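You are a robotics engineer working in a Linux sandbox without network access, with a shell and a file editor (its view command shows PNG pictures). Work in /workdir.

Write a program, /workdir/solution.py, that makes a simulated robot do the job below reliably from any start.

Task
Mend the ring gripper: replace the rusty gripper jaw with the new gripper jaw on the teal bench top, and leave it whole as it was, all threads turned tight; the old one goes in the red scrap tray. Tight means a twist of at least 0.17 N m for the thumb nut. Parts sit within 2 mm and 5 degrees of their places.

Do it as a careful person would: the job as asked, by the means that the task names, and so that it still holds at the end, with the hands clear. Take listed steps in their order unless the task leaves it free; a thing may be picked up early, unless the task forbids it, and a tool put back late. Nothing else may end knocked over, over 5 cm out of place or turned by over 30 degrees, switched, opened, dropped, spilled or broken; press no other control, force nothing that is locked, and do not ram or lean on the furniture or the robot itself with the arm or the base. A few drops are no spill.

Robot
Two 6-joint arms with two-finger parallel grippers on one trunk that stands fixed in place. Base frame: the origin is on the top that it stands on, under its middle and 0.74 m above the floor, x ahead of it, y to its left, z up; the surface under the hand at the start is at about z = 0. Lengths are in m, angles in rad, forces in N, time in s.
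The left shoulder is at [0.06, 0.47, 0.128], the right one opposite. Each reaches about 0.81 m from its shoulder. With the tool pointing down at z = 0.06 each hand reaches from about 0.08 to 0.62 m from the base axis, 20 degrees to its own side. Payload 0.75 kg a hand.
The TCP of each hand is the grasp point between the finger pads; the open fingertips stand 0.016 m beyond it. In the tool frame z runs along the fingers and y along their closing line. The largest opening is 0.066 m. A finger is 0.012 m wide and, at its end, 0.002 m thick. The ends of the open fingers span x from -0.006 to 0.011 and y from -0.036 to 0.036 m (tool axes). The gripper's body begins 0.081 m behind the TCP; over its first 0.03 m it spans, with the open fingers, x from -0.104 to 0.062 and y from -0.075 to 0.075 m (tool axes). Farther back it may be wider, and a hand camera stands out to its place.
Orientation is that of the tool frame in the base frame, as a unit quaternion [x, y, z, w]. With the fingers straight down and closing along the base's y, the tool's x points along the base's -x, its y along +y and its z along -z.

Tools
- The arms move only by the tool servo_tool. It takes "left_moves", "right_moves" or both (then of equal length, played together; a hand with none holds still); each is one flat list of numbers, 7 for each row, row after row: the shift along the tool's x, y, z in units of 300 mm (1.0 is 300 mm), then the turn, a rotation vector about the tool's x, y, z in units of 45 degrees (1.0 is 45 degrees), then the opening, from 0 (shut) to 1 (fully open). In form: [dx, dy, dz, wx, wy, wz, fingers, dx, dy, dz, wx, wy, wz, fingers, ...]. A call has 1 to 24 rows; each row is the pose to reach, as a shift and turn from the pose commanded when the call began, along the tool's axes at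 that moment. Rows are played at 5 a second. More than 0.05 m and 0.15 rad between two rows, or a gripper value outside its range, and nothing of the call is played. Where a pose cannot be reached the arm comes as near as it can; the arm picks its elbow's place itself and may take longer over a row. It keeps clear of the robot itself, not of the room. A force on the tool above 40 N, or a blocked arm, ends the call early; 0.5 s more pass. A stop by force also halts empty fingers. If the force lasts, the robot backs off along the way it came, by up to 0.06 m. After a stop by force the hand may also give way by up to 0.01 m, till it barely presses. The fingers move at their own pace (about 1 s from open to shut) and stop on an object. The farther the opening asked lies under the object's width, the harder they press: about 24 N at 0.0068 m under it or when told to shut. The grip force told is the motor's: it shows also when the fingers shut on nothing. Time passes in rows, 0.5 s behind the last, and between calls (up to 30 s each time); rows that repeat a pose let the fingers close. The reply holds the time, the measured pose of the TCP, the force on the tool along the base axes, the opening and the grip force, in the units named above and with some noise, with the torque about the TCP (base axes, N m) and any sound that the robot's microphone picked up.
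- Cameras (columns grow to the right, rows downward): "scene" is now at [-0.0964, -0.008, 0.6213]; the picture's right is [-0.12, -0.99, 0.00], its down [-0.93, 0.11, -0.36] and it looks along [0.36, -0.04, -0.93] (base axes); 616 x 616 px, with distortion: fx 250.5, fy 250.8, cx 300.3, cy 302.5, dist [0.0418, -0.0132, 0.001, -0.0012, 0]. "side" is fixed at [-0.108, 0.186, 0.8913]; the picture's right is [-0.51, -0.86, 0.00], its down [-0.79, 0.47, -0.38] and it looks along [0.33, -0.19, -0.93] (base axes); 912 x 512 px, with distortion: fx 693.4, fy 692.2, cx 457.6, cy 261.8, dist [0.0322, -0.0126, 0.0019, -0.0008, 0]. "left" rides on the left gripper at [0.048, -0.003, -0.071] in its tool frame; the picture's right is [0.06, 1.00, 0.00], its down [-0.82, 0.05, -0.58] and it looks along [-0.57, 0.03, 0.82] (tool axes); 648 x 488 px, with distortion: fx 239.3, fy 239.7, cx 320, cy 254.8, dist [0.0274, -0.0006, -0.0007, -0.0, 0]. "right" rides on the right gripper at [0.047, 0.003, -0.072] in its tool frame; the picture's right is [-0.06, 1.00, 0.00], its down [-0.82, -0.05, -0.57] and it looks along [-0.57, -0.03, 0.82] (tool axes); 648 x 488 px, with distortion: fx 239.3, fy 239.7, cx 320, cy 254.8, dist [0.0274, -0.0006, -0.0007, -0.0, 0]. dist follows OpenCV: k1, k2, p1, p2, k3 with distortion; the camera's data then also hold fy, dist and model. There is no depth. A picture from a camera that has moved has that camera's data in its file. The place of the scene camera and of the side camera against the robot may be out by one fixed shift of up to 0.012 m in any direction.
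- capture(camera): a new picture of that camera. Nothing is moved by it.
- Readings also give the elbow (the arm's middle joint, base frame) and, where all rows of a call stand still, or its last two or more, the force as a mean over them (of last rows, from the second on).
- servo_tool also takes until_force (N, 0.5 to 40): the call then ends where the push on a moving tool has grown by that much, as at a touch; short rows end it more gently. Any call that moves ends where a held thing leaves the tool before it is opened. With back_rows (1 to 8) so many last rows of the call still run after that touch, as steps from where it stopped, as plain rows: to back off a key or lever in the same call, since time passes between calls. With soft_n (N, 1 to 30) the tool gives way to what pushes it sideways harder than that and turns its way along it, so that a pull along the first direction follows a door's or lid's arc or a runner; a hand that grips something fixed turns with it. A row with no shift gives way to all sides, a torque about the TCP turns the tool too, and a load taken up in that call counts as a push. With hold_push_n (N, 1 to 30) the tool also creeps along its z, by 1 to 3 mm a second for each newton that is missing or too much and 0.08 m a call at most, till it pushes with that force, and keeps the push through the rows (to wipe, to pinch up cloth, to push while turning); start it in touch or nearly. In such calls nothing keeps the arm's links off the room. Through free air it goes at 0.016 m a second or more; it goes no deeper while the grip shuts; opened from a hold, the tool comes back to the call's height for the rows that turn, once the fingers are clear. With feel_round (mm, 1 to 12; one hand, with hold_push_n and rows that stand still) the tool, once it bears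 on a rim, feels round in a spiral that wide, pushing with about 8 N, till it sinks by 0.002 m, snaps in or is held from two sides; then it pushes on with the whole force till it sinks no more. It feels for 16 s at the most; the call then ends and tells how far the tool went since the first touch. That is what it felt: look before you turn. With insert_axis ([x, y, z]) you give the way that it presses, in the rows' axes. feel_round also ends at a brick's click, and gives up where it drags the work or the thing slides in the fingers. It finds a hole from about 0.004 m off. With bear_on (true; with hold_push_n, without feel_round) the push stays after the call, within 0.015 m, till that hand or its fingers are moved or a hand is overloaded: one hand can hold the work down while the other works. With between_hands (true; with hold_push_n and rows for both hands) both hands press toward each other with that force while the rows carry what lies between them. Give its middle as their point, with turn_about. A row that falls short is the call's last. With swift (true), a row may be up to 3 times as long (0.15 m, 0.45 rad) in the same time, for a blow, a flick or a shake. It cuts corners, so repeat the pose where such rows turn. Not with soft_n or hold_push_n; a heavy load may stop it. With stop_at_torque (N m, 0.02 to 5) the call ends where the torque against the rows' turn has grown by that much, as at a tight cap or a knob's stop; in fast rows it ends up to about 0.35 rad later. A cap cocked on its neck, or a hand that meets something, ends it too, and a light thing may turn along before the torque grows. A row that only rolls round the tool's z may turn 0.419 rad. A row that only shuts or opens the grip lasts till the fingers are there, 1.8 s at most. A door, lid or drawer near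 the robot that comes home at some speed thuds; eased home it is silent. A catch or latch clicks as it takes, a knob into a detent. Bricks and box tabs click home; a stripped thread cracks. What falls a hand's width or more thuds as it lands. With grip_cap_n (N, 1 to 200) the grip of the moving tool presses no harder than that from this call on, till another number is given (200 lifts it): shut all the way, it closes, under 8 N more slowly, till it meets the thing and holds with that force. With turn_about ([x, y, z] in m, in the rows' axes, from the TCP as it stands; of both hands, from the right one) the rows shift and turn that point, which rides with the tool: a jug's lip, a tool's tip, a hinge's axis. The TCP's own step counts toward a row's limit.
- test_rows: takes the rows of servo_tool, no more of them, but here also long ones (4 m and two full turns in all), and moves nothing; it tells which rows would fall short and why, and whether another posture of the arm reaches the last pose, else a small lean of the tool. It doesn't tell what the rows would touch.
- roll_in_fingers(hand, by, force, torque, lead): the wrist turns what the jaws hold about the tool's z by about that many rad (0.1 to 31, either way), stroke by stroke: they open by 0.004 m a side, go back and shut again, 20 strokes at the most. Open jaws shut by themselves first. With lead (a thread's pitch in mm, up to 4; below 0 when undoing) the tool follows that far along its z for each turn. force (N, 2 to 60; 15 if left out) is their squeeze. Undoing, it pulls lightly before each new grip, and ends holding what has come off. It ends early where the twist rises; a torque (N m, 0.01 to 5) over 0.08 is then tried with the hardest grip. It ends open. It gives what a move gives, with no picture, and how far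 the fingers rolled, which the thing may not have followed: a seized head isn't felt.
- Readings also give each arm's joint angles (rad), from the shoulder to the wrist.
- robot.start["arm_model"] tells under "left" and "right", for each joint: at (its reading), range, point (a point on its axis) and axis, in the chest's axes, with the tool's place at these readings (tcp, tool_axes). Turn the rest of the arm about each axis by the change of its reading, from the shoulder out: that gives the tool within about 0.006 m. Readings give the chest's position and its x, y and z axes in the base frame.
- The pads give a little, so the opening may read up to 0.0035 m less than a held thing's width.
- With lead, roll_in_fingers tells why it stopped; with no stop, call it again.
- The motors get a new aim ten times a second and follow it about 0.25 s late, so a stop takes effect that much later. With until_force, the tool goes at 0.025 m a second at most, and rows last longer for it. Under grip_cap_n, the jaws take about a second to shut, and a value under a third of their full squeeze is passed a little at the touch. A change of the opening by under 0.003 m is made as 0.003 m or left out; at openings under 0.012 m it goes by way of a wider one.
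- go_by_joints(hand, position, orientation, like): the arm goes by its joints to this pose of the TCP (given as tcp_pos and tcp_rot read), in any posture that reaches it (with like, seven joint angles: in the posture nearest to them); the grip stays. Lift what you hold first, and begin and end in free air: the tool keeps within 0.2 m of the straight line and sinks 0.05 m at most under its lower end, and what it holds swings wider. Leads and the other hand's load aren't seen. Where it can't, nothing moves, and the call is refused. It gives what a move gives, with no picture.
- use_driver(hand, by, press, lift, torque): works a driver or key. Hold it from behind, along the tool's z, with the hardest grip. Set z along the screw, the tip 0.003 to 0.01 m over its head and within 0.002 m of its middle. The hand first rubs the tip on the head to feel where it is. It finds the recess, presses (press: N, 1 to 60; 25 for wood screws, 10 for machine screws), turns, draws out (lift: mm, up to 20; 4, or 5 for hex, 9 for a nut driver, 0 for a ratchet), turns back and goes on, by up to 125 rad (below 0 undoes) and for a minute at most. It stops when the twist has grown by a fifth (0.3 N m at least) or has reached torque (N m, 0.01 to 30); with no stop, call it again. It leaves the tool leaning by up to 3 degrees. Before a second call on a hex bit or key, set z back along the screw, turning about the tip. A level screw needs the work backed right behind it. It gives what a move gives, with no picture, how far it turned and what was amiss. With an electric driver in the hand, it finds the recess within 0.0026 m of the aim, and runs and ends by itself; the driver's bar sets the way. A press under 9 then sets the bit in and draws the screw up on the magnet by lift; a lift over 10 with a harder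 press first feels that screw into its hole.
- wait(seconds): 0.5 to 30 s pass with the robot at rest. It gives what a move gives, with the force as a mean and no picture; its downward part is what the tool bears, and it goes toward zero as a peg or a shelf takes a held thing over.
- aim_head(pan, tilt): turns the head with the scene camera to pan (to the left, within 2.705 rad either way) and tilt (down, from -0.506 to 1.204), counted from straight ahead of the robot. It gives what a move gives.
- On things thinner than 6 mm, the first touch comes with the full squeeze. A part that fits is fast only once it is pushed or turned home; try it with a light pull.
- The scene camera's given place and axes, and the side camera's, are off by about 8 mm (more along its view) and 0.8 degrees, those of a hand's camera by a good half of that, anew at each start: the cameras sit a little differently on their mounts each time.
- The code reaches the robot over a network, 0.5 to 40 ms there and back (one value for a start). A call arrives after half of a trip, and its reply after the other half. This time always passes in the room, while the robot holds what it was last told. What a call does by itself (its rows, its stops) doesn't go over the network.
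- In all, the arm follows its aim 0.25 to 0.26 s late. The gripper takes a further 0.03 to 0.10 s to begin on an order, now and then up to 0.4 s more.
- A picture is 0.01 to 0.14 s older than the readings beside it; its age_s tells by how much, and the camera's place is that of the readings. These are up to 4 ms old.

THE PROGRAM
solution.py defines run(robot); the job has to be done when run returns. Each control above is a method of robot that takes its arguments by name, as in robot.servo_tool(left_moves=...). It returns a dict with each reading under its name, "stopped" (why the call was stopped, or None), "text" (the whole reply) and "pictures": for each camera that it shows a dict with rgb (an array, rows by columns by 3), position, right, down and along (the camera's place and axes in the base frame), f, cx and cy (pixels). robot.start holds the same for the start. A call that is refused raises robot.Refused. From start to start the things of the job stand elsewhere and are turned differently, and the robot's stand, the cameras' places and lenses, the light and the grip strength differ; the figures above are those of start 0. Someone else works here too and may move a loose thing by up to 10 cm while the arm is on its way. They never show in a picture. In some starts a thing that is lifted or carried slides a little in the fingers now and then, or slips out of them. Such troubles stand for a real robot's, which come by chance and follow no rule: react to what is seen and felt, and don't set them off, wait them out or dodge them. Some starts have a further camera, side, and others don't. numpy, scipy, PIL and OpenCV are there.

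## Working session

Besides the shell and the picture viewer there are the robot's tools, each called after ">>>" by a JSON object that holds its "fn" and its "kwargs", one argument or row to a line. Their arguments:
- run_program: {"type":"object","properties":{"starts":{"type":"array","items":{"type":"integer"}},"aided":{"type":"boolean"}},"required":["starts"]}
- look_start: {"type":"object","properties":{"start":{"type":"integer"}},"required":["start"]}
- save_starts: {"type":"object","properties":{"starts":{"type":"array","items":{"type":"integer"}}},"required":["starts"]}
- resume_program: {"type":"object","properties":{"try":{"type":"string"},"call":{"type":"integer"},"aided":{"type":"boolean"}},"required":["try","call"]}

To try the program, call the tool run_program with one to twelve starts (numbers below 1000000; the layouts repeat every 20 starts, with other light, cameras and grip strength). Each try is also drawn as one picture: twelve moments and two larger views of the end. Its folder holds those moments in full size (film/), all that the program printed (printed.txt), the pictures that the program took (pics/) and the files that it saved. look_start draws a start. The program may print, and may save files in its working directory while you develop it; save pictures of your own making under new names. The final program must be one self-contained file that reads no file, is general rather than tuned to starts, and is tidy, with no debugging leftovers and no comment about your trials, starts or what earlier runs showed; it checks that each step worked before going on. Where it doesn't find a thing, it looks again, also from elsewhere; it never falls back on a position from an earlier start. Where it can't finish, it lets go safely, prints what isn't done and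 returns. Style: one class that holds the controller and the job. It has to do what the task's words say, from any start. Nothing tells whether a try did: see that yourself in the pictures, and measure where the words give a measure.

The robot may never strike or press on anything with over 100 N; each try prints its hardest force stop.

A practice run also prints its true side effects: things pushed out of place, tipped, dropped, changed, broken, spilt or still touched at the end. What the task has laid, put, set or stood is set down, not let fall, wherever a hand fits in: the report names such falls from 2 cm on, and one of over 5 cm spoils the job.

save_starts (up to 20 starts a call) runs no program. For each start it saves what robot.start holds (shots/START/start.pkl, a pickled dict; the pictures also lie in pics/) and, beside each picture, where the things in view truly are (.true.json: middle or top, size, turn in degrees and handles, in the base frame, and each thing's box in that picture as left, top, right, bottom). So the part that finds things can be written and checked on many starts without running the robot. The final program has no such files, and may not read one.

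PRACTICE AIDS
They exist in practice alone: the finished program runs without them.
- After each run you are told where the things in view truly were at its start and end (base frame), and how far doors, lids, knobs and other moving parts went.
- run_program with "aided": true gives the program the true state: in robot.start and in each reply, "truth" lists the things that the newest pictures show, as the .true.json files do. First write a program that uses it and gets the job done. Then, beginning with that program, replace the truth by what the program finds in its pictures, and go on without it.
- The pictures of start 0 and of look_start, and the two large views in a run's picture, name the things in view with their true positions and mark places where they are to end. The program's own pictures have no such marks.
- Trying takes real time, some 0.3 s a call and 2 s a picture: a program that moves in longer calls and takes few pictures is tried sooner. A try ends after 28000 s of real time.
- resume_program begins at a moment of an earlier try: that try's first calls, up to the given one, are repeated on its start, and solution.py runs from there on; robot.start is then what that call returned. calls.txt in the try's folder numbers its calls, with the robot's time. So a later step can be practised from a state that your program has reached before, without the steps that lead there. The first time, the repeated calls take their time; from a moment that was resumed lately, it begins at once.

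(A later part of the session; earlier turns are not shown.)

```bash
cd /workdir && wc -l part*.py job.py && cat part1.py && cat part2.py
```

```text
   137 part1.py
   456 part2.py
   403 part2_v022.py
   438 part2_v024.py
   102 part3.py
   903 part4.py
   787 part4_v022.py
   895 part4_v024.py
  1598 job.py
  5719 total
"""Replaces the rusty jaw of the ring gripper.

All places are reckoned in a frame that is tied to the ring gripper as the scene camera first sees it. The
hand cameras measure the arms' errors against it, and every part is measured by fitting its edges.
"""
import itertools
from functools import partial
from types import SimpleNamespace as Record

import cv2
import numpy as np
from numpy.linalg import inv, norm

MM, DEG, TURN = 0.001, np.pi / 180, 2 * np.pi
HANDS = ('left', 'right')
SAME = np.eye(4)
NO_FIT = Record(pose=None, share=0.0, count=0)

# ---- The robot ------------------------------------------------------------------------------
JOINTS = [0, 1, 3, 4, 5, 6]                                 # the readings that belong to real joints
FRICTION = np.array([2, 19, 7.0, 1.5, 3.5, 6.0]) * 1e-3     # lag of a moving joint behind its aim
JERK = np.array([1.3, 3, 2.5, 1.5, 2, 2.5]) * 1e-3          # scatter of a joint's small steps
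FULL_OPENING, REACH = 66 * MM, (180 * MM, 560 * MM)
FINGER = np.array([[9.1, 0.19, 15.5], [-0.89, -0.11, 14.74],        # corners of a finger's outline:
                   [15.34, 17.73, -20], [-15.8, 3.99, -25]]) * MM   # two at the tip, two farther up
FINGER_BALLS = np.array([(x, radius, z, radius) for z, radius, back, front in (
    (14, 1.5, 0.5, 7.5), (9, 2.2, -1, 8), (4, 3, -2, 8), (-3, 4.5, -3, 8), (-12, 7, -4, 7), (-28, 12, -4, 4),
    (-50, 17, -3, 3)) for x in np.linspace(back, front, 3)]) * MM
HAND_BALLS = np.array([[0, 55, -88, 28], [0, -55, -88, 28], [0, 0, -90, 30], [45, 0, -80, 20], [-45, 0, -125, 26],
                       [-82, 12, -120, 28], [-82, -12, -120, 28], [0, 0, -150, 40], [0, 0, -200, 45]]) * MM

# ---- The ring gripper, in its own frame -----------------------------------------------------
STUDS = [45 * MM * np.array([np.cos(a), np.sin(a)]) for a in np.radians([90, 210, 330])]
SLOTS = np.radians([30, 150, 270])
JAW_RADIUS, JAW_SEAT, COVER_SEAT, RING_SEAT, NUT_SEAT = 25.5 * MM, 42 * MM, 60 * MM, 65 * MM, 69 * MM
PITCH, THREAD = 1 * MM, 6 * MM
TRAY_FLOOR = 4 * MM

# ---- Ways of working ------------------------------------------------------------------------
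MARGIN, OVERHEAD, HOVER = 8 * MM, 15 * MM, 50 * MM          # room kept beside things, over them, and before a grip
LEAN, SLANT = 56 * DEG, 22 * DEG                            # most that the fingers, and their closing line, may tilt
CLEAR, GIVE = 2.5 * MM, 0.010                               # height before a landing; the shoulder's lag at a touch
BENCH_GRID = np.stack(np.meshgrid(np.arange(-20, 60), np.arange(-60, 60), 0), -1)[:, :, 0] * 10 * MM
NUT_GRIP, NUT_OPENING = 104 * MM, 32 * MM                   # height of the tool at a nut; the fingers between strokes
SEATING_TORQUE, TIGHT_TORQUE = 0.10, 0.125                  # a nut meets its seat; the wrist's reading at a tight one

# ---- Colours, as bounds on log(red / green), log(green / blue) and brightness against the bench's
TINTS = dict(teal=((-1.0, -0.2), (-0.35, 0.3), (0.2, 9)), orange=((0.3, 1.0), (0.55, 2.5), (0.35, 9)),
             red=((0.55, 2.0), (-0.4, 0.35), (0.15, 9)), brass=((-0.6, 0.4), (0.4, 2.5), (0.15, 9)),
             rust=((0.2, 0.8), (0.1, 0.7), (0.1, 0.9)), steel=((-0.17, 0.17), (-0.2, 0.2), (0.65, 9)))


class Trouble(Exception):
    """A step of the job did not work."""


# ---- Poses ----------------------------------------------------------------------------------
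def frame(place=(0, 0, 0), turn=(0, 0, 0)):
    pose = np.eye(4)
    pose[:3, :3] = cv2.Rodrigues(np.array(turn, float))[0]
    pose[:3, 3] = place
    return pose


def standing(x, y, z=0.0, yaw=0.0):
    return frame((x, y, z), (0, 0, yaw))


def pointing_down(place, yaw):
    """Tool pose with the fingers down and the hand's camera looking toward yaw."""
    return frame(place, (0, 0, yaw)) @ np.diag([-1.0, 1, -1, 1])


def turn_of(pose):
    r = pose[:3, :3]
    axis = np.array([r[2, 1] - r[1, 2], r[0, 2] - r[2, 0], r[1, 0] - r[0, 1]]) / 2
    sine, cosine = norm(axis), (np.trace(r) - 1) / 2
    if cosine < -0.9:
        return cv2.Rodrigues(r)[0].ravel()
    return axis * (np.arctan2(sine, cosine) / sine if sine > 1e-9 else 1)


def yaw_of(pose):
    return np.arctan2(pose[1, 0], pose[0, 0])


def heading(tool):
    """The yaw toward which the hand's camera looks."""
    return np.arctan2(-tool[0, 1], tool[1, 1])


def tilt_of(pose):
    return np.arccos(np.clip(pose[2, 2], -1, 1))


def wrapped(angle, period=TURN):
    return (angle + period / 2) % period - period / 2


def gap(pose, goal):
    """Shift and turn, in the axes of the common frame, that take pose to goal."""
    return np.r_[goal[:3, 3] - pose[:3, 3], turn_of(goal @ inv(pose))]


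def nudged(pose, step):
    moved = frame(turn=step[3:]) @ pose
    moved[:3, 3] = pose[:3, 3] + step[:3]
    return moved


def lifted(pose, height):
    return frame((0, 0, height)) @ pose


def tipped(pose, tilt):
    """The pose turned about a level axis through its origin till it has this tilt."""
    axis = np.cross((0, 0, 1), pose[:3, 2])
    return nudged(pose, np.r_[0, 0, 0, axis / max(norm(axis), 1e-9) * (tilt - tilt_of(pose))])


def placed(pose, points):
    return np.asarray(points) @ pose[:3, :3].T + pose[:3, 3]


def lever(pivot, point):
    """The matrix that takes a small shift and turn at pivot to the same motion at point."""
    matrix = np.eye(6)
    matrix[:3, 3:] = np.cross(np.eye(3), point - pivot).T
    return matrix


def spread(shift, turn, axes=SAME):
    """Covariance of a pose from its standard deviations along and about the given axes."""
    both = np.kron(np.eye(2), axes[:3, :3])
    return both @ np.diag(np.r_[np.broadcast_to(shift, 3), np.broadcast_to(turn, 3)] ** 2) @ both.T


# ---- Shapes: edges to look for in pictures, and solids that hide them -------------------------
def circle(x, y, z, radius, count, dark=0):
    """Edge points as rows of place, direction and darker side (1 inside, -1 outside, 0 unknown)."""
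    a = np.arange(count) * TURN / count
    zero = np.zeros(count)
    return np.c_[x + radius * np.cos(a), y + radius * np.sin(a), zero + z, -np.sin(a), np.cos(a), zero, zero + dark]


def line(start, end, count, dark=0):
    start, way = np.array(start, float), np.subtract(end, start)
    along = (np.arange(count)[:, None] + 0.5) / count
    return np.c_[start + way * along, np.tile(np.r_[way / norm(way), dark], (count, 1))]


def rectangle(x0, x1, y0, y1, z, pitch, margin):
    corners = np.array([(x0, y0, z), (x1, y0, z), (x1, y1, z), (x0, y1, z)], float)
    sides = []
    for start, end in zip(corners, np.roll(corners, -1, 0)):
        length = norm(end - start)
        trim = (end - start) * margin / length
        sides.append(line(start + trim, end - trim, max(2, round((length - 2 * margin) / pitch))))
    return np.vstack(sides)


def box_edges(x0, x1, y0, y1, z0, z1):
    uprights = [line((x, y, z0 + 1), (x, y, z1 - 1), int((z1 - z0) / 1.5)) for x in (x0, x1) for y in (y0, y1)]
    return np.vstack([rectangle(x0, x1, y0, y1, z1, 0.9, 0.8)] + uprights)


def shape(edges, tubes=(), boxes=(), rounds=()):
    """Takes millimetres. A tube is x, y, z0, z1, outer and inner radius; a box is x0, x1, y0, y1, z0, z1.

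    Tubes and boxes hide what lies behind them; rounds (x, y, z0, z1, radius) are cylinders seen by their outline.
    """
    edges = np.vstack(edges)
    edges[:, :3] *= MM
    corners = [circle(x, y, z, outer, 12)[:, :3] for x, y, z0, z1, outer, _ in tubes for z in (z0, z1)]
    corners += [list(itertools.product(box[:2], box[2:4], box[4:])) for box in boxes]
    return Record(edges=edges, tubes=np.reshape(tubes, (-1, 6)) * MM, boxes=np.reshape(boxes, (-1, 6)) * MM,
                  rounds=np.reshape(rounds, (-1, 5)) * MM, corners=np.vstack(corners or [edges[:, :3] / MM]) * MM)


def outline(form, eye):
    """The edges of a shape, with the outlines of its rounds as they look from eye."""
    edges = [form.edges]
    for x, y, z0, z1, radius in form.rounds:
        low, high = (circle(x, y, z, radius, int(12 + 1400 * radius)) for z in (z0, z1))
        facing = ((eye - low[:, :3])[:, :2] * (low[:, :2] - (x, y))).sum(1) > 0
        edges += [high[facing != (eye[2] > z1)], low[facing != (eye[2] < z0)]]
        bearing, distance = np.arctan2(eye[1] - y, eye[0] - x), np.hypot(eye[0] - x, eye[1] - y)
        if distance > 1.5 * radius:
            for a in bearing + np.arccos(radius / distance) * np.array([-1, 1]):
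                foot = np.array([x + radius * np.cos(a), y + radius * np.sin(a), 0])
                edges.append(line(foot + (0, 0, z0), foot + (0, 0, z1), int((z1 - z0) / (3 * MM)) + 1))
    return np.vstack(edges)


def hidden(points, eye, form, skin=0.25 * MM):
    """Which points a shape hides from eye; all in the shape's frame."""
    ray = eye - points
    ray[np.abs(ray) < 1e-9] = 1e-9
    covered = np.zeros(len(points), bool)
    for x, y, z0, z1, outer, inner in form.tubes:
        cuts = (np.array([[z0 + skin], [z1 - skin]]) - points[:, 2]) / ray[:, 2]
        enter, leave = np.maximum(cuts.min(0), 0), np.minimum(cuts.max(0), 1)
        start, way = points[:, :2] - (x, y), ray[:, :2]
        nearest = np.clip(-(start * way).sum(1) / (way * way).sum(1), enter, leave)
        radii = norm(start + way * np.array([nearest, enter, leave])[..., None], axis=2)
        covered |= (leave > enter) & (radii[0] < outer - skin) & (radii.max(0) > inner + skin * (inner > 0))
    for box in form.boxes:
        cuts = (np.array([box[0::2] + skin, box[1::2] - skin])[:, None] - points) / ray
        covered |= np.minimum(cuts.max(0).min(1), 1) > np.maximum(cuts.min(0).max(1), 0)
    return covered


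def distance_to(form, points):
    """How far points lie outside a shape's solids (bores count as filled); all in the shape's frame."""
    points = points[:, None]
    tubes, boxes = form.tubes, form.boxes
    aside = norm(points[..., :2] - tubes[:, :2], axis=2) - tubes[:, 4]
    above = np.maximum(points[..., 2] - tubes[:, 3], tubes[:, 2] - points[..., 2])
    beyond = np.concatenate([np.stack([aside, above, np.minimum(aside, 0)], 2),
                             np.maximum(points - boxes[:, 1::2], boxes[:, 0::2] - points)], 1)
    return (norm(np.maximum(beyond, 0), axis=2) + np.minimum(beyond.max(2), 0)).min(1)


def body_shape():
    studs = np.array(STUDS) / MM
    screws = itertools.product((-54.3, 54.3), (-68.4, 68.4))
    posts = [(x, y, *size) for x, y in studs for size in ((49.6, 60, 6), (60, 76.8, 3))]
    return shape([rectangle(-66.4, 66.4, -80.44, 80.44, 9.4, 4, 8), circle(0, 0, 49.6, 55.05, 70)]
                 + [circle(x, y, 11.9, 5.15, 12, 1) for x, y in screws],
                 tubes=[(0, 0, 9.4, 49.6, 55.05, 0)] + [(*post, 0) for post in posts],
                 boxes=[(-66.4, 66.4, -80.44, 80.44, 0, 9.4)], rounds=posts)


def flange_shape(thickness, height, collar, bore):
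    return shape([circle(0, 0, height, bore, 36), circle(0, 0, height, collar, 36)]
                 + [circle(x, y, thickness, 3.35, 24) for x, y in np.array(STUDS) / MM],
                 tubes=[(0, 0, 0, thickness, 55, bore), (0, 0, 0, height, collar, bore)],
                 rounds=[(0, 0, 0, thickness, 55)])


def nut_shape():
    return shape([circle(0, 0, 34, 2.9, 12, 1), circle(0, 0, 34, 10.67, 28), circle(0, 0, 0, 2.9, 12, 1)],
                 tubes=[(0, 0, 22.2, 34, 10.7, 0), (0, 0, 0, 22.2, 6.5, 0)],
                 rounds=[(0, 0, 22.2, 33, 10.87), (0, 0, 0, 22.2, 6.55)])


def jaw_shape():
    blocks = [(-16.5, 16.5, -7, 7, 0, 17.7), (-16.5, -9.5, -5, 5, 17.7, 39.8), (-16.5, -11.5, -4, 4, 39.8, 48)]
    return shape([box_edges(*block) for block in blocks] + [rectangle(-16.5, 16.5, -7, 7, 0, 1.2, 0.8)], boxes=blocks)


def tray_shape():
    walls = [(-65, -61, -50, 50), (61, 65, -50, 50), (-65, 65, -50, -46), (-65, 65, 46, 50)]
    return shape([rectangle(-65, 65, -50, 50, z, 3, 6) for z in (0, 30)], boxes=[(*wall, 0, 30) for wall in walls])


def centre_of(form, pose):
    return placed(pose, (form.corners.min(0) + form.corners.max(0)) / 2)


def grounded(form, pose):
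    """The pose shifted so that the shape lies on the bench, with its middle over the origin."""
    return frame(-np.r_[centre_of(form, pose)[:2], placed(pose, form.corners)[:, 2].min()]) @ pose


def grips(x, height, ahead, yaws, width, opening):
    """Holds on an upright part that put its point x this far along the tool's x; millimetres and degrees."""
    return [Record(pose=pointing_down((x * MM, 0, height * MM), yaw * DEG) @ frame((-ahead * MM, 0, 0)),
                   width=width * MM, opening=opening * MM, rank=0) for yaw in yaws]


def pinches(point, yaws, leans, width, sideways=0):
    """Holds with the finger tips at a point of a fallen part; the less they lean against it, the better they rank."""
    return [Record(pose=pointing_down(np.array(point) * MM, yaw * DEG) @ frame(turn=(sideways * DEG, 0, 0))
                   @ frame(turn=(0, lean * DEG, 0)) @ frame((-4 * MM, 0, -9 * MM)),
                   width=width * MM, opening=(width + 10) * MM, rank=abs(lean) + 2 * abs(sideways))
            for yaw in yaws for lean in leans]


def rests(form, turns, step=360):
    """For each way in which a shape can lie, given as a rotation vector, its poses at every step of yaw."""
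    return [[grounded(form, frame(turn=(0, 0, yaw * DEG)) @ frame(turn=np.radians(turn))) for yaw in range(0, 360, step)]
            for turn in turns]


def tolerances(aside, up, tilt, yaw):
    return np.r_[aside * MM, aside * MM, up * MM, tilt * DEG, tilt * DEG, yaw * DEG]


def thing(name, what, tint, seat=None):
    """Its state is 'home' in its seat, 'threaded' part way, 'held' in a hand, 'loose' at its pose, or 'lost'."""
    return Record(name=name, kind=what, tint=tint, seat=seat, state='lost' if seat is None else 'home',
                  pose=None, hold=None, gripped=None, held=None, seen=True, fallen=False, misses=0)


BODY, TRAY_SHAPE, NUT_SHAPE, JAW_SHAPE = body_shape(), tray_shape(), nut_shape(), jaw_shape()
MAST_FOOT = shape([circle(0, 0, 35, 52.5, 40)], tubes=[(0, 0, 0, 35, 52.5, 0), (0, 0, 35, 95, 41, 0)])
MAST_POLE = shape([circle(0, 0, 0, 21, 4)], tubes=[(0, 0, z, z + 100, 21, 0) for z in range(0, 500, 100)])
SHOULDER = shape([circle(0, 0, 0, 115, 4)], tubes=[(0, 0, 0, 30, 115, 0), (0, 0, 30, 170, 75, 0)])
MAST = [(MAST_FOOT, SAME), (MAST_POLE, frame((-0.008, 0, 0.09), (0, -0.24, 0)))]
LEAFLET = shape([line((0, -210, 0), (0, 210, 0), 2)], boxes=[(0, 30, y, y + 105, 0, 300) for y in range(-210, 210, 105)])
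LEAFLET_LEAN = 27 * DEG
WALL = shape([line((0, -700, 0), (0, 700, 0), 2)], boxes=[(0, 300, -700, 700, 0, 900)])


def flange_kind(form, height, width, opening, catches):
    leaning = [turn for tilt in (9, 20) for turn in circle(0, 0, 0, tilt, 8)[:, :3]]
    return Record(form=form, area=(20, 200), rests=rests(form, [(0, 0, 0)] + leaning), holes=True,
< truncated lines 320-332 >
...       rests=rests(NUT_SHAPE, [(0, 0, 0), (0, 180, 0)]) + rests(NUT_SHAPE, [(0, 85, 0)], 12),
             tilts=np.radians([0, 88, 180]), space=45 * MM, grips=grips(0, 29, 1, range(0, 360, 30), 20.8, 32),
             pinches=pinches((0, 0, 27), range(0, 360, 30), (45, -45, 90, -90, 135, -135, 180), 20.8)
             + pinches((0, 0, 17), range(0, 360, 30), (0,), 33.5, 90) + pinches((0, 0, 17), range(0, 360, 30), (0,), 33.5, -90),
             catches=(8.8 * MM,), tolerance=tolerances(0.7, 1.2, 1.2, 20))
JAW = Record(form=JAW_SHAPE, area=(0.6, 20), holes=False, floors=np.array([0, 8, 43, 50, 60]) * MM,
             rests=rests(JAW_SHAPE, [(0, 0, 0), (90, 0, 0), (-90, 0, 0), (0, 90, 0), (0, -90, 0), (0, 133, 0)], 12),
             tilts=np.radians([0, 90]), space=50 * MM, grips=grips(-2.5, 24, 4, (180, 0), 13.2, 28),
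             pinches=pinches((-2.5, 0, 10), (0, 180), (45, -45, 90, -90, 135, -135), 13.2)
             + pinches((0, 0, 10), (90, 270), (1, 45, -45, 90, -90), 32.4),
             catches=(7.6 * MM,), tolerance=tolerances(0.45, 1.2, 1, 0.7))


# ---- Pictures -------------------------------------------------------------------------------
def make_view(picture):
    pose = np.eye(4)
    pose[:3] = np.c_[picture['right'], picture['down'], picture['along'], picture['position']]
    rgb = np.asarray(picture['rgb'], np.uint8)
    return Record(rgb=rgb, tone=cv2.GaussianBlur(np.sqrt(rgb.astype(np.float32) + 4), (0, 0), 0.5),
                  pose=frame(pose[:3, 3], turn_of(pose)), dist=np.array(picture.get('dist', np.zeros(5))),
                  matrix=np.array([[picture['f'], 0, picture['cx']],
                                   [0, picture.get('fy', picture['f']), picture['cy']], [0, 0, 1]]),
                  blind=np.zeros(rgb.shape[:2], bool), tool=SAME, opening=0.0, slopes=None, colours=None)


def pixels(view, points):
    seen = placed(inv(view.pose), points)
    x, y = np.moveaxis(seen[..., :2] / np.maximum(seen[..., 2:], 1e-3), -1, 0)
    r2 = np.minimum(x * x + y * y, 5)
    k1, k2, p1, p2, k3 = view.dist
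    radial = 1 + r2 * (k1 + r2 * (k2 + r2 * k3))
    bent = np.stack([x * radial + 2 * p1 * x * y + p2 * (r2 + 2 * x * x),
                     y * radial + 2 * p2 * x * y + p1 * (r2 + 2 * y * y)], -1)
    return bent * view.matrix.diagonal()[:2] + view.matrix[:2, 2]


def on_level(view, spots, height):
    """Where the rays through these pixels meet a level plane."""
    flat = cv2.undistortPoints(np.array(spots, float).reshape(-1, 1, 2), view.matrix, view.dist).reshape(-1, 2)
    rays = np.c_[flat, np.ones(len(flat))] @ view.pose[:3, :3].T
    return view.pose[:3, 3] + rays * (height - view.pose[2, 3]) / np.minimum(rays[:, 2:], -1e-3)


def in_sight(view, points, margin=3):
    """Which points the picture takes in; the fingers cannot hide what lies between them."""
    spots, (height, width) = pixels(view, points), view.blind.shape
    inside = ((spots >= margin) & (spots < (width - margin, height - margin))).all(-1)
    between = np.abs(placed(inv(view.tool), points)[..., 1]) < view.opening / 2 - 1 * MM
    inside[inside] = ~view.blind[spots[inside, 1].astype(int), spots[inside, 0].astype(int)] | between[inside]
    return inside


def shown(view, mask, points):
    """Which points are in sight at pixels of the mask."""
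    spots, seen = pixels(view, points), in_sight(view, points)
    seen[seen] = mask[spots[seen, 1].round().astype(int), spots[seen, 0].round().astype(int)]
    return seen


def tinted(view, tint):
    """The pixels of a colour; the teal of the bench sets the picture's colour balance and brightness."""
    if view.colours is None:
        red, green, blue = np.moveaxis(cv2.blur(view.rgb, (3, 3)).astype(np.float32) + 8, -1, 0)
        view.colours = np.stack([np.log(red / green), np.log(green / blue), green], -1)
        bench = view.colours[(view.colours[..., 0] < -0.18) & (np.abs(view.colours[..., 1]) < 0.25)]
        usual = np.median(bench, 0) if len(bench) > 3000 else (-0.36, 0, 130)
        view.colours = (view.colours - (usual[0] + 0.38, usual[1] + 0.04, 0)) / (1, 1, usual[2])
    low, high = np.transpose(TINTS[tint])
    return ((view.colours > low) & (view.colours < high)).all(-1) & ~view.blind


def covered(view, solids, grow=0):
    """The pixels that the convex outlines of [(shape, pose)] cover."""
    mask = np.zeros(view.blind.shape, np.uint8)
    for form, pose in solids:
        corners = placed(pose, form.corners)
        corners = corners[placed(inv(view.pose), corners)[:, 2] > 0.02]
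        if len(corners) > 2:
            cv2.fillConvexPoly(mask, cv2.convexHull(pixels(view, corners).round().astype(np.int32)), 1)
    return cv2.dilate(mask, np.ones((2 * grow + 1, 2 * grow + 1), np.uint8)) > 0


def patches(view, mask, area, height):
    """Places, at this height, of the mask's patches with an area in the given range (cm2); the largest first."""
    mask = cv2.morphologyEx(mask.astype(np.uint8), cv2.MORPH_CLOSE, np.ones((3, 3), np.uint8))
    _, _, stats, centres = cv2.connectedComponentsWithStats(mask)
    if len(centres) < 2:
        return []
    places = on_level(view, centres[1:], height)
    areas = stats[1:, cv2.CC_STAT_AREA] * (100 * placed(inv(view.pose), places)[:, 2] / view.matrix[0, 0]) ** 2
    within = (areas > area[0]) & (areas < area[1]) & (stats[1:, cv2.CC_STAT_AREA] > 8)
    within &= (places[:, 0] > -0.1) & (places[:, 0] < 0.6) & (np.abs(places[:, 1]) < 0.5)
    return list(places[within][np.argsort(-areas[within])])


def visible_edges(view, parts, pose, blockers=()):
    """Edge points of rigidly joined parts [(shape, pose within the whole)] that the view should show."""
    eye, rows = view.pose[:3, 3], []
    for form, within in parts:
        where = pose @ within
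        edges = outline(form, placed(inv(where), eye))
        rows.append(np.c_[placed(where, edges[:, :3]), edges[:, 3:6] @ where[:3, :3].T, edges[:, 6]])
    rows = np.vstack(rows)
    rows = rows[in_sight(view, rows[:, :3])]
    for form, where in [(form, pose @ within) for form, within in parts] + list(blockers):
        back = inv(where)
        rows = rows[~hidden(placed(back, rows[:, :3]), placed(back, eye), form)]
    rows = rows[np.unique(pixels(view, rows[:, :3]) // 2.2 @ (1, 1000), return_index=True)[1]]
    spots = pixels(view, rows[:, :3])
    along = pixels(view, rows[:, :3] + 1e-4 * rows[:, 3:6]) - spots
    across = along[:, ::-1] * (-1, 1) / np.maximum(norm(along, axis=1, keepdims=True), 1e-9)
    return Record(points=rows[:, :3], spots=spots, across=across, dark=rows[:, 6])


def find_edges(view, edges, reach):
    """How far across each expected edge the picture's edge lies, and whether there is one."""
    steps = np.arange(-reach - 1, reach + 1.01, 0.5)
    along = edges.across[:, None, ::-1] * (-1, 1)
    rays = edges.spots[:, None] + steps[:, None] * edges.across[:, None]
    profile = sum(cv2.remap(view.tone, (rays + side * along).astype(np.float32), None, cv2.INTER_LINEAR,
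                            borderMode=cv2.BORDER_REPLICATE) for side in (-1, 0, 1)) / 3
    change = profile[:, 2:] - profile[:, :-2]
    strength = norm(change, axis=2)
    middle, steps = strength[:, 1:-1], steps[2:-2]
    peak = (middle >= strength[:, :-2]) & (middle > strength[:, 2:]) & (middle > 0.25)
    peak &= change[:, 1:-1].sum(2) * edges.dark[:, None] >= 0
    score = peak * np.minimum(middle, 1.2) * np.exp(-(steps / reach) ** 2)
    best, row = score.argmax(1), np.arange(len(score))
    before, top, after = strength[row, best], strength[row, best + 1], strength[row, best + 2]
    offset = steps[best] + 0.25 * (before - after) / np.minimum(before - 2 * top + after, -1e-6)
    found = score.max(1) > 0
    return np.where(found, offset, 0), found


def fit_pose(view, parts, guess, doubt, blockers=(), reaches=(5, 3, 2, 2), start=None):
    """Pose of rigidly joined parts that best explains the picture's edges, given a guess and its covariance."""
    pose = guess if start is None else start
    for reach in reaches:
        edges = visible_edges(view, parts, pose, blockers)
        if len(edges.points) < 8:
            return Record(pose=guess, doubt=doubt, share=0.0, count=0)
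        offset, found = find_edges(view, edges, reach)
        pull = np.stack([((pixels(view, edges.points + 1e-5 * axis) - edges.spots) * edges.across).sum(1)
                         for axis in np.eye(3)], 1) / 1e-5
        slope = np.c_[pull, np.cross(edges.points - pose[:3, 3], pull)]
        drift, step = gap(guess, pose), np.zeros(6)
        for scale in (reach / 2, reach / 3, reach / 5, reach / 5):
            weight = found / (1 + ((offset - slope @ step) / scale) ** 2) / 0.7 ** 2
            knowledge = slope.T @ (slope * weight[:, None]) + inv(doubt)
            step = np.linalg.solve(knowledge, slope.T @ (weight * offset) - inv(doubt) @ drift)
        pose = nudged(pose, step)
    matched = found & (np.abs(offset - slope @ step) < 0.8)
    return Record(pose=pose, doubt=inv(knowledge), share=matched.mean(), count=int(matched.sum()))


def best_shift(view, edges, reach, border=60):
    """The shift in pixels, within reach, that lays the expected edges best on the picture's, and its score."""
    if view.slopes is None:
        smooth = cv2.GaussianBlur(view.tone, (0, 0), 0.9)
        gx, gy = (cv2.Sobel(smooth, -1, *order) / 8 * ~view.blind[..., None] for order in ((1, 0), (0, 1)))
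        view.slopes = [np.pad(np.clip(norm(c * gx + s * gy, axis=2) - norm(c * gy - s * gx, axis=2), 0, 0.5), border)
                       for c, s in circle(0, 0, 0, 1, 24)[:12, :2].astype(np.float32)]
    score = np.zeros((2 * reach + 1, 2 * reach + 1), np.float32)
    ways = np.round(np.arctan2(edges.across[:, 1], edges.across[:, 0]) / (15 * DEG)).astype(int) % 12
    for (u, v), way in zip(edges.spots.round().astype(int) + border - reach, ways):
        score += view.slopes[way][v:v + 2 * reach + 1, u:u + 2 * reach + 1]
    best = np.unravel_index(score.argmax(), score.shape)
    return np.array(best[::-1]) - reach, score.max() / (len(edges.spots) + 20)


def slid_onto(view, edges, shift):
    """The level move that shifts the edges by so many pixels."""
    middle = edges.spots.mean(0)
    here, there = on_level(view, [middle, middle + shift], edges.points[:, 2].mean())
    return frame(there - here)


def best_fit(view, parts, guesses, doubt, blockers, reach, keep=4):
    """Slides each guess sideways by up to reach pixels onto the picture's edges, and fits the most promising."""
    starts = []
    for guess in guesses:
        edges = visible_edges(view, parts, guess, blockers)
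        if len(edges.points) >= 12:
            shift, score = best_shift(view, edges, reach)
            starts.append((score, slid_onto(view, edges, shift) @ guess))
    starts.sort(key=lambda start: -start[0])
    fits = [fit_pose(view, parts, start, doubt, blockers) for _, start in starts[:keep]]
    return max(fits, key=merit, default=NO_FIT)


def search_widely(view, parts, guess, doubt, blockers):
    """Fits a large, upright thing that may be centimetres and some degrees away from the guess."""
    fits = []
    for start in (guess @ standing(0, 0, 0, yaw) for yaw in np.radians([0, -5, 5])):
        edges = visible_edges(view, parts, start, blockers)
        if len(edges.points) > 60:
            start = slid_onto(view, edges, best_shift(view, edges, 55)[0]) @ start
            fits.append(fit_pose(view, parts, guess, doubt, blockers, (12, 9, 6, 4, 3, 2, 2), start))
    return max(fits, key=merit, default=NO_FIT)


def match_holes(view, form, fit, doubt, blockers, span):
    """A flange's outline tells nothing of its yaw: looks for its holes this far to either side."""
    others = [fit_pose(view, [(form, SAME)], fit.pose @ standing(0, 0, 0, yaw), doubt, blockers, (4, 2, 2))
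              for yaw in np.arange(-span, span, 2.5 * DEG)]
    return better(fit, max(others, key=merit), 0.04)


def merit(fit):
    return fit.share * fit.count / (fit.count + 20)


def better(fit, rival, margin):
    return rival if merit(rival) > merit(fit) + margin else fit


def finger_corners(opening, side):
    return (FINGER + (0, opening / 2, 0)) * (1, side, 1)


def finger_shape(opening):
    edges = []
    for side in (1, -1):
        near, far, top, inner = finger_corners(opening, side) / MM
        edges += [line(near + 0.1 * (top - near), near + 0.75 * (top - near), 14, -side),
                  line(near + 0.2 * (far - near), near + 0.8 * (far - near), 5, side),
                  line(far + 0.05 * (inner - far), inner, 16, side)]
    return shape(edges)


def mask_fingers(view, tool, opening):
    """Marks the part of a hand camera's picture that the fingers may cover."""
    mask = np.zeros(view.blind.shape, np.uint8)
    for side in (1, -1):
        near, far, top, inner = pixels(view, placed(tool, finger_corners(opening, side)))
        shoulder = near + 0.62 * (top - near)
        beyond = (side * 900, -25)
        polygon = [near, shoulder, shoulder + beyond, shoulder + (side * 900, 600), far + 4 * (inner - far), far]
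        cv2.fillPoly(mask, [np.round(polygon).astype(np.int32)], 1)
    view.blind, view.tool, view.opening = cv2.dilate(mask, np.ones((7, 7), np.uint8)) > 0, tool, opening


def find_mast(view):
    """Pose of the mast's foot, by its outline against the bench."""
    bench = Record(**vars(view))
    bench.tone = cv2.GaussianBlur(np.dstack([2 * tinted(view, 'teal')] * 3).astype(np.float32), (0, 0), 0.7)
    bench.slopes = None
    fit = best_fit(bench, [(MAST_FOOT, SAME)], [SAME], spread((0.01, 0.01, 0.002), 0.1 * DEG), MAST[1:], 12)
    return standing(*fit.pose[:2, 3]) if fit.share > 0.6 else SAME


def find_leaflet(view, known):
    """Pose of the leaflet's foot line: the nearest long, straight border between the bench and paper."""
    xs, ys = np.arange(0.1, 0.7, 2.5 * MM), np.arange(-0.5, 0.5, 5 * MM)
    grid = np.stack(np.broadcast_arrays(xs[None], ys[:, None], 0.0), -1)
    bench, unknown = shown(view, tinted(view, 'teal'), grid), shown(view, known, grid)
    paper = shown(view, tinted(view, 'steel'), grid) & ~unknown
    border = grid[:, :-34][(bench | unknown)[:, :-34] & ~bench[:, 1:-33] & paper[:, 2:-32] & ~paper[:, :-34]
                           & ~np.any([bench[:, i:i - 34] for i in range(2, 34)], 0)]
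    lines = []
    for yaw in np.radians(np.arange(-45, 46)):
        ahead, along, _ = placed(standing(0, 0, 0, -yaw), border).T
        for distance in np.arange(0.1, 0.7, 4 * MM):
            on_line = np.sort(along[np.abs(ahead - distance) < 5 * MM])
            if len(on_line) > 25:
                lines.append((len(on_line), distance, yaw, on_line[1], on_line[-2]))
    if not lines:
        return None
    nearest = min(one[1] for one in lines)
    _, distance, yaw, low, high = max(one for one in lines if one[1] < nearest + 0.03)
    return standing(0, 0, 0, yaw) @ frame((distance, (low + high) / 2, 0), (0, LEAFLET_LEAN, 0))
```

```bash
cd /workdir && cat part3.py
```

```text
# ---- Arm kinematics ---------------------------------------------------------------------------
def forward(arm, angles):
    """Tool pose that the motors report at these angles, and its derivative by them."""
    pose, axes, points = np.eye(4), [], []
    for axis, point, change in zip(arm.axes, arm.points, angles - arm.rest_angles):
        axes.append(pose[:3, :3] @ axis)
        points.append(placed(pose, point))
        joint = frame(turn=axis * change)
        joint[:3, 3] = point - joint[:3, :3] @ point
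        pose = pose @ joint
    pose = pose @ arm.rest_pose
    return pose, np.vstack([np.cross(axes, pose[:3, 3] - np.array(points)).T, np.transpose(axes)])


def inverse(arm, goal, angles):
    """Angles near the given ones at which the motors report goal, or None."""
    angles = np.array(angles, float)
    for _ in range(30):
        pose, slope = forward(arm, angles)
        miss = gap(pose, goal)
        if np.abs(miss).max() < 2e-5:
            return angles
        step = np.linalg.solve(slope.T @ slope + 1e-6 * np.eye(6), slope.T @ miss)
        angles += step * min(1.0, 0.4 / np.abs(step).max())
    return None


def true_tool(arm, angles):
    """Where the tool really is at these joint readings, by what has been learnt about the arm."""
    return arm.shift @ arm.base @ forward(arm, angles + arm.offsets)[0]


def angles_for(arm, goal, spare=0.03):
    """Joint readings that put the tool truly at goal, elbow up and this far within the limits, or None."""
    goal = inv(arm.shift @ arm.base) @ goal
    angles = arm.rest_angles.copy()
    ahead, aim = arm.rest_pose[:2, 3] - arm.points[0, :2], goal[:2, 3] - arm.points[0, :2]
    angles[0] += arm.axes[0, 2] * wrapped(np.arctan2(aim[1], aim[0]) - np.arctan2(ahead[1], ahead[0]))
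    angles[1:5] = 0.4, 1.3, 0.0, 1.45
    pose, slope = forward(arm, angles)
    angles[5] += slope[5, 5] * wrapped(np.arctan2(goal[1, 1], goal[0, 1]) - np.arctan2(pose[1, 1], pose[0, 1]))
    angles = inverse(arm, goal, angles)
    if angles is None:
        return None
    angles = wrapped(angles - arm.offsets)
    within = (angles > arm.limits[:, 0] + spare).all() and (angles < arm.limits[:, 1] - spare).all()
    return angles if within and abs(angles[3]) < 1.3 and angles[4] > 0.3 else None


def straight_path(arm, angles, goal):
    """Joint angles along which the tool goes in a straight line to goal, or None."""
    end = angles_for(arm, goal)
    if end is None:
        return None
    start, path = true_tool(arm, angles)[:3, 3], []
    count = int(max(norm(goal[:3, 3] - start) / (25 * MM), np.abs(end - angles).max() / 0.3))
    for part in np.arange(1, count + 1) / (count + 1):
        between = angles + (end - angles) * part
        pose = true_tool(arm, between)
        pose[:3, 3] = start + (goal[:3, 3] - start) * part
        straight = inverse(arm, inv(arm.shift @ arm.base) @ pose, between + arm.offsets)
        path.append(between if straight is None else straight - arm.offsets)
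    return path + [end]


def slope_at(arm, point=(0, 0, 0)):
    """How a point of the tool shifts and turns with each joint."""
    slope = np.kron(np.eye(2), arm.base[:3, :3]) @ forward(arm, arm.angles + arm.offsets)[1]
    slope[:3] += np.cross(slope[3:].T, true_tool(arm, arm.angles)[:3, :3] @ point).T
    return slope


def fine_step(arm, miss, tolerance, point):
    """The joint step that best makes up for a miss; joints scatter, so it uses only those that help more than that."""
    slope, miss = slope_at(arm, point) / tolerance[:, None], miss / tolerance
    scatter = norm(slope, axis=0) * JERK
    options = []
    for chosen in map(list, itertools.product((False, True), repeat=6)):
        if any(chosen):
            step = np.zeros(6)
            step[chosen] = np.linalg.lstsq(slope[:, chosen], miss, rcond=None)[0]
            options.append((norm(miss - slope @ step) ** 2 + norm(scatter[chosen]) ** 2, step))
    return min(options, key=lambda option: option[0])[1]


def hand_balls(opening, load=None):
    """Balls (place in the tool's frame, radius) that stand for the hand and for what it holds."""
    finger = FINGER_BALLS + (0, opening / 2, 0, 0)
    corners = placed(load.held, load.kind.form.corners) if load else np.zeros((0, 3))
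    return np.vstack([HAND_BALLS, finger, finger * (1, -1, 1, 1), np.c_[corners, np.zeros(len(corners))]])


def room(tool, balls, solids):
    """How far the balls keep from the solids [(shape, pose)]."""
    return min((distance_to(form, placed(inv(pose) @ tool, balls[:, :3])) - balls[:, 3]).min() for form, pose in solids)


def raised(tool, balls, level):
    """The tool pose lifted till all the balls are above level."""
    return lifted(tool, max(0, level - (placed(tool, balls[:, :3])[:, 2] - balls[:, 3]).min()))
```

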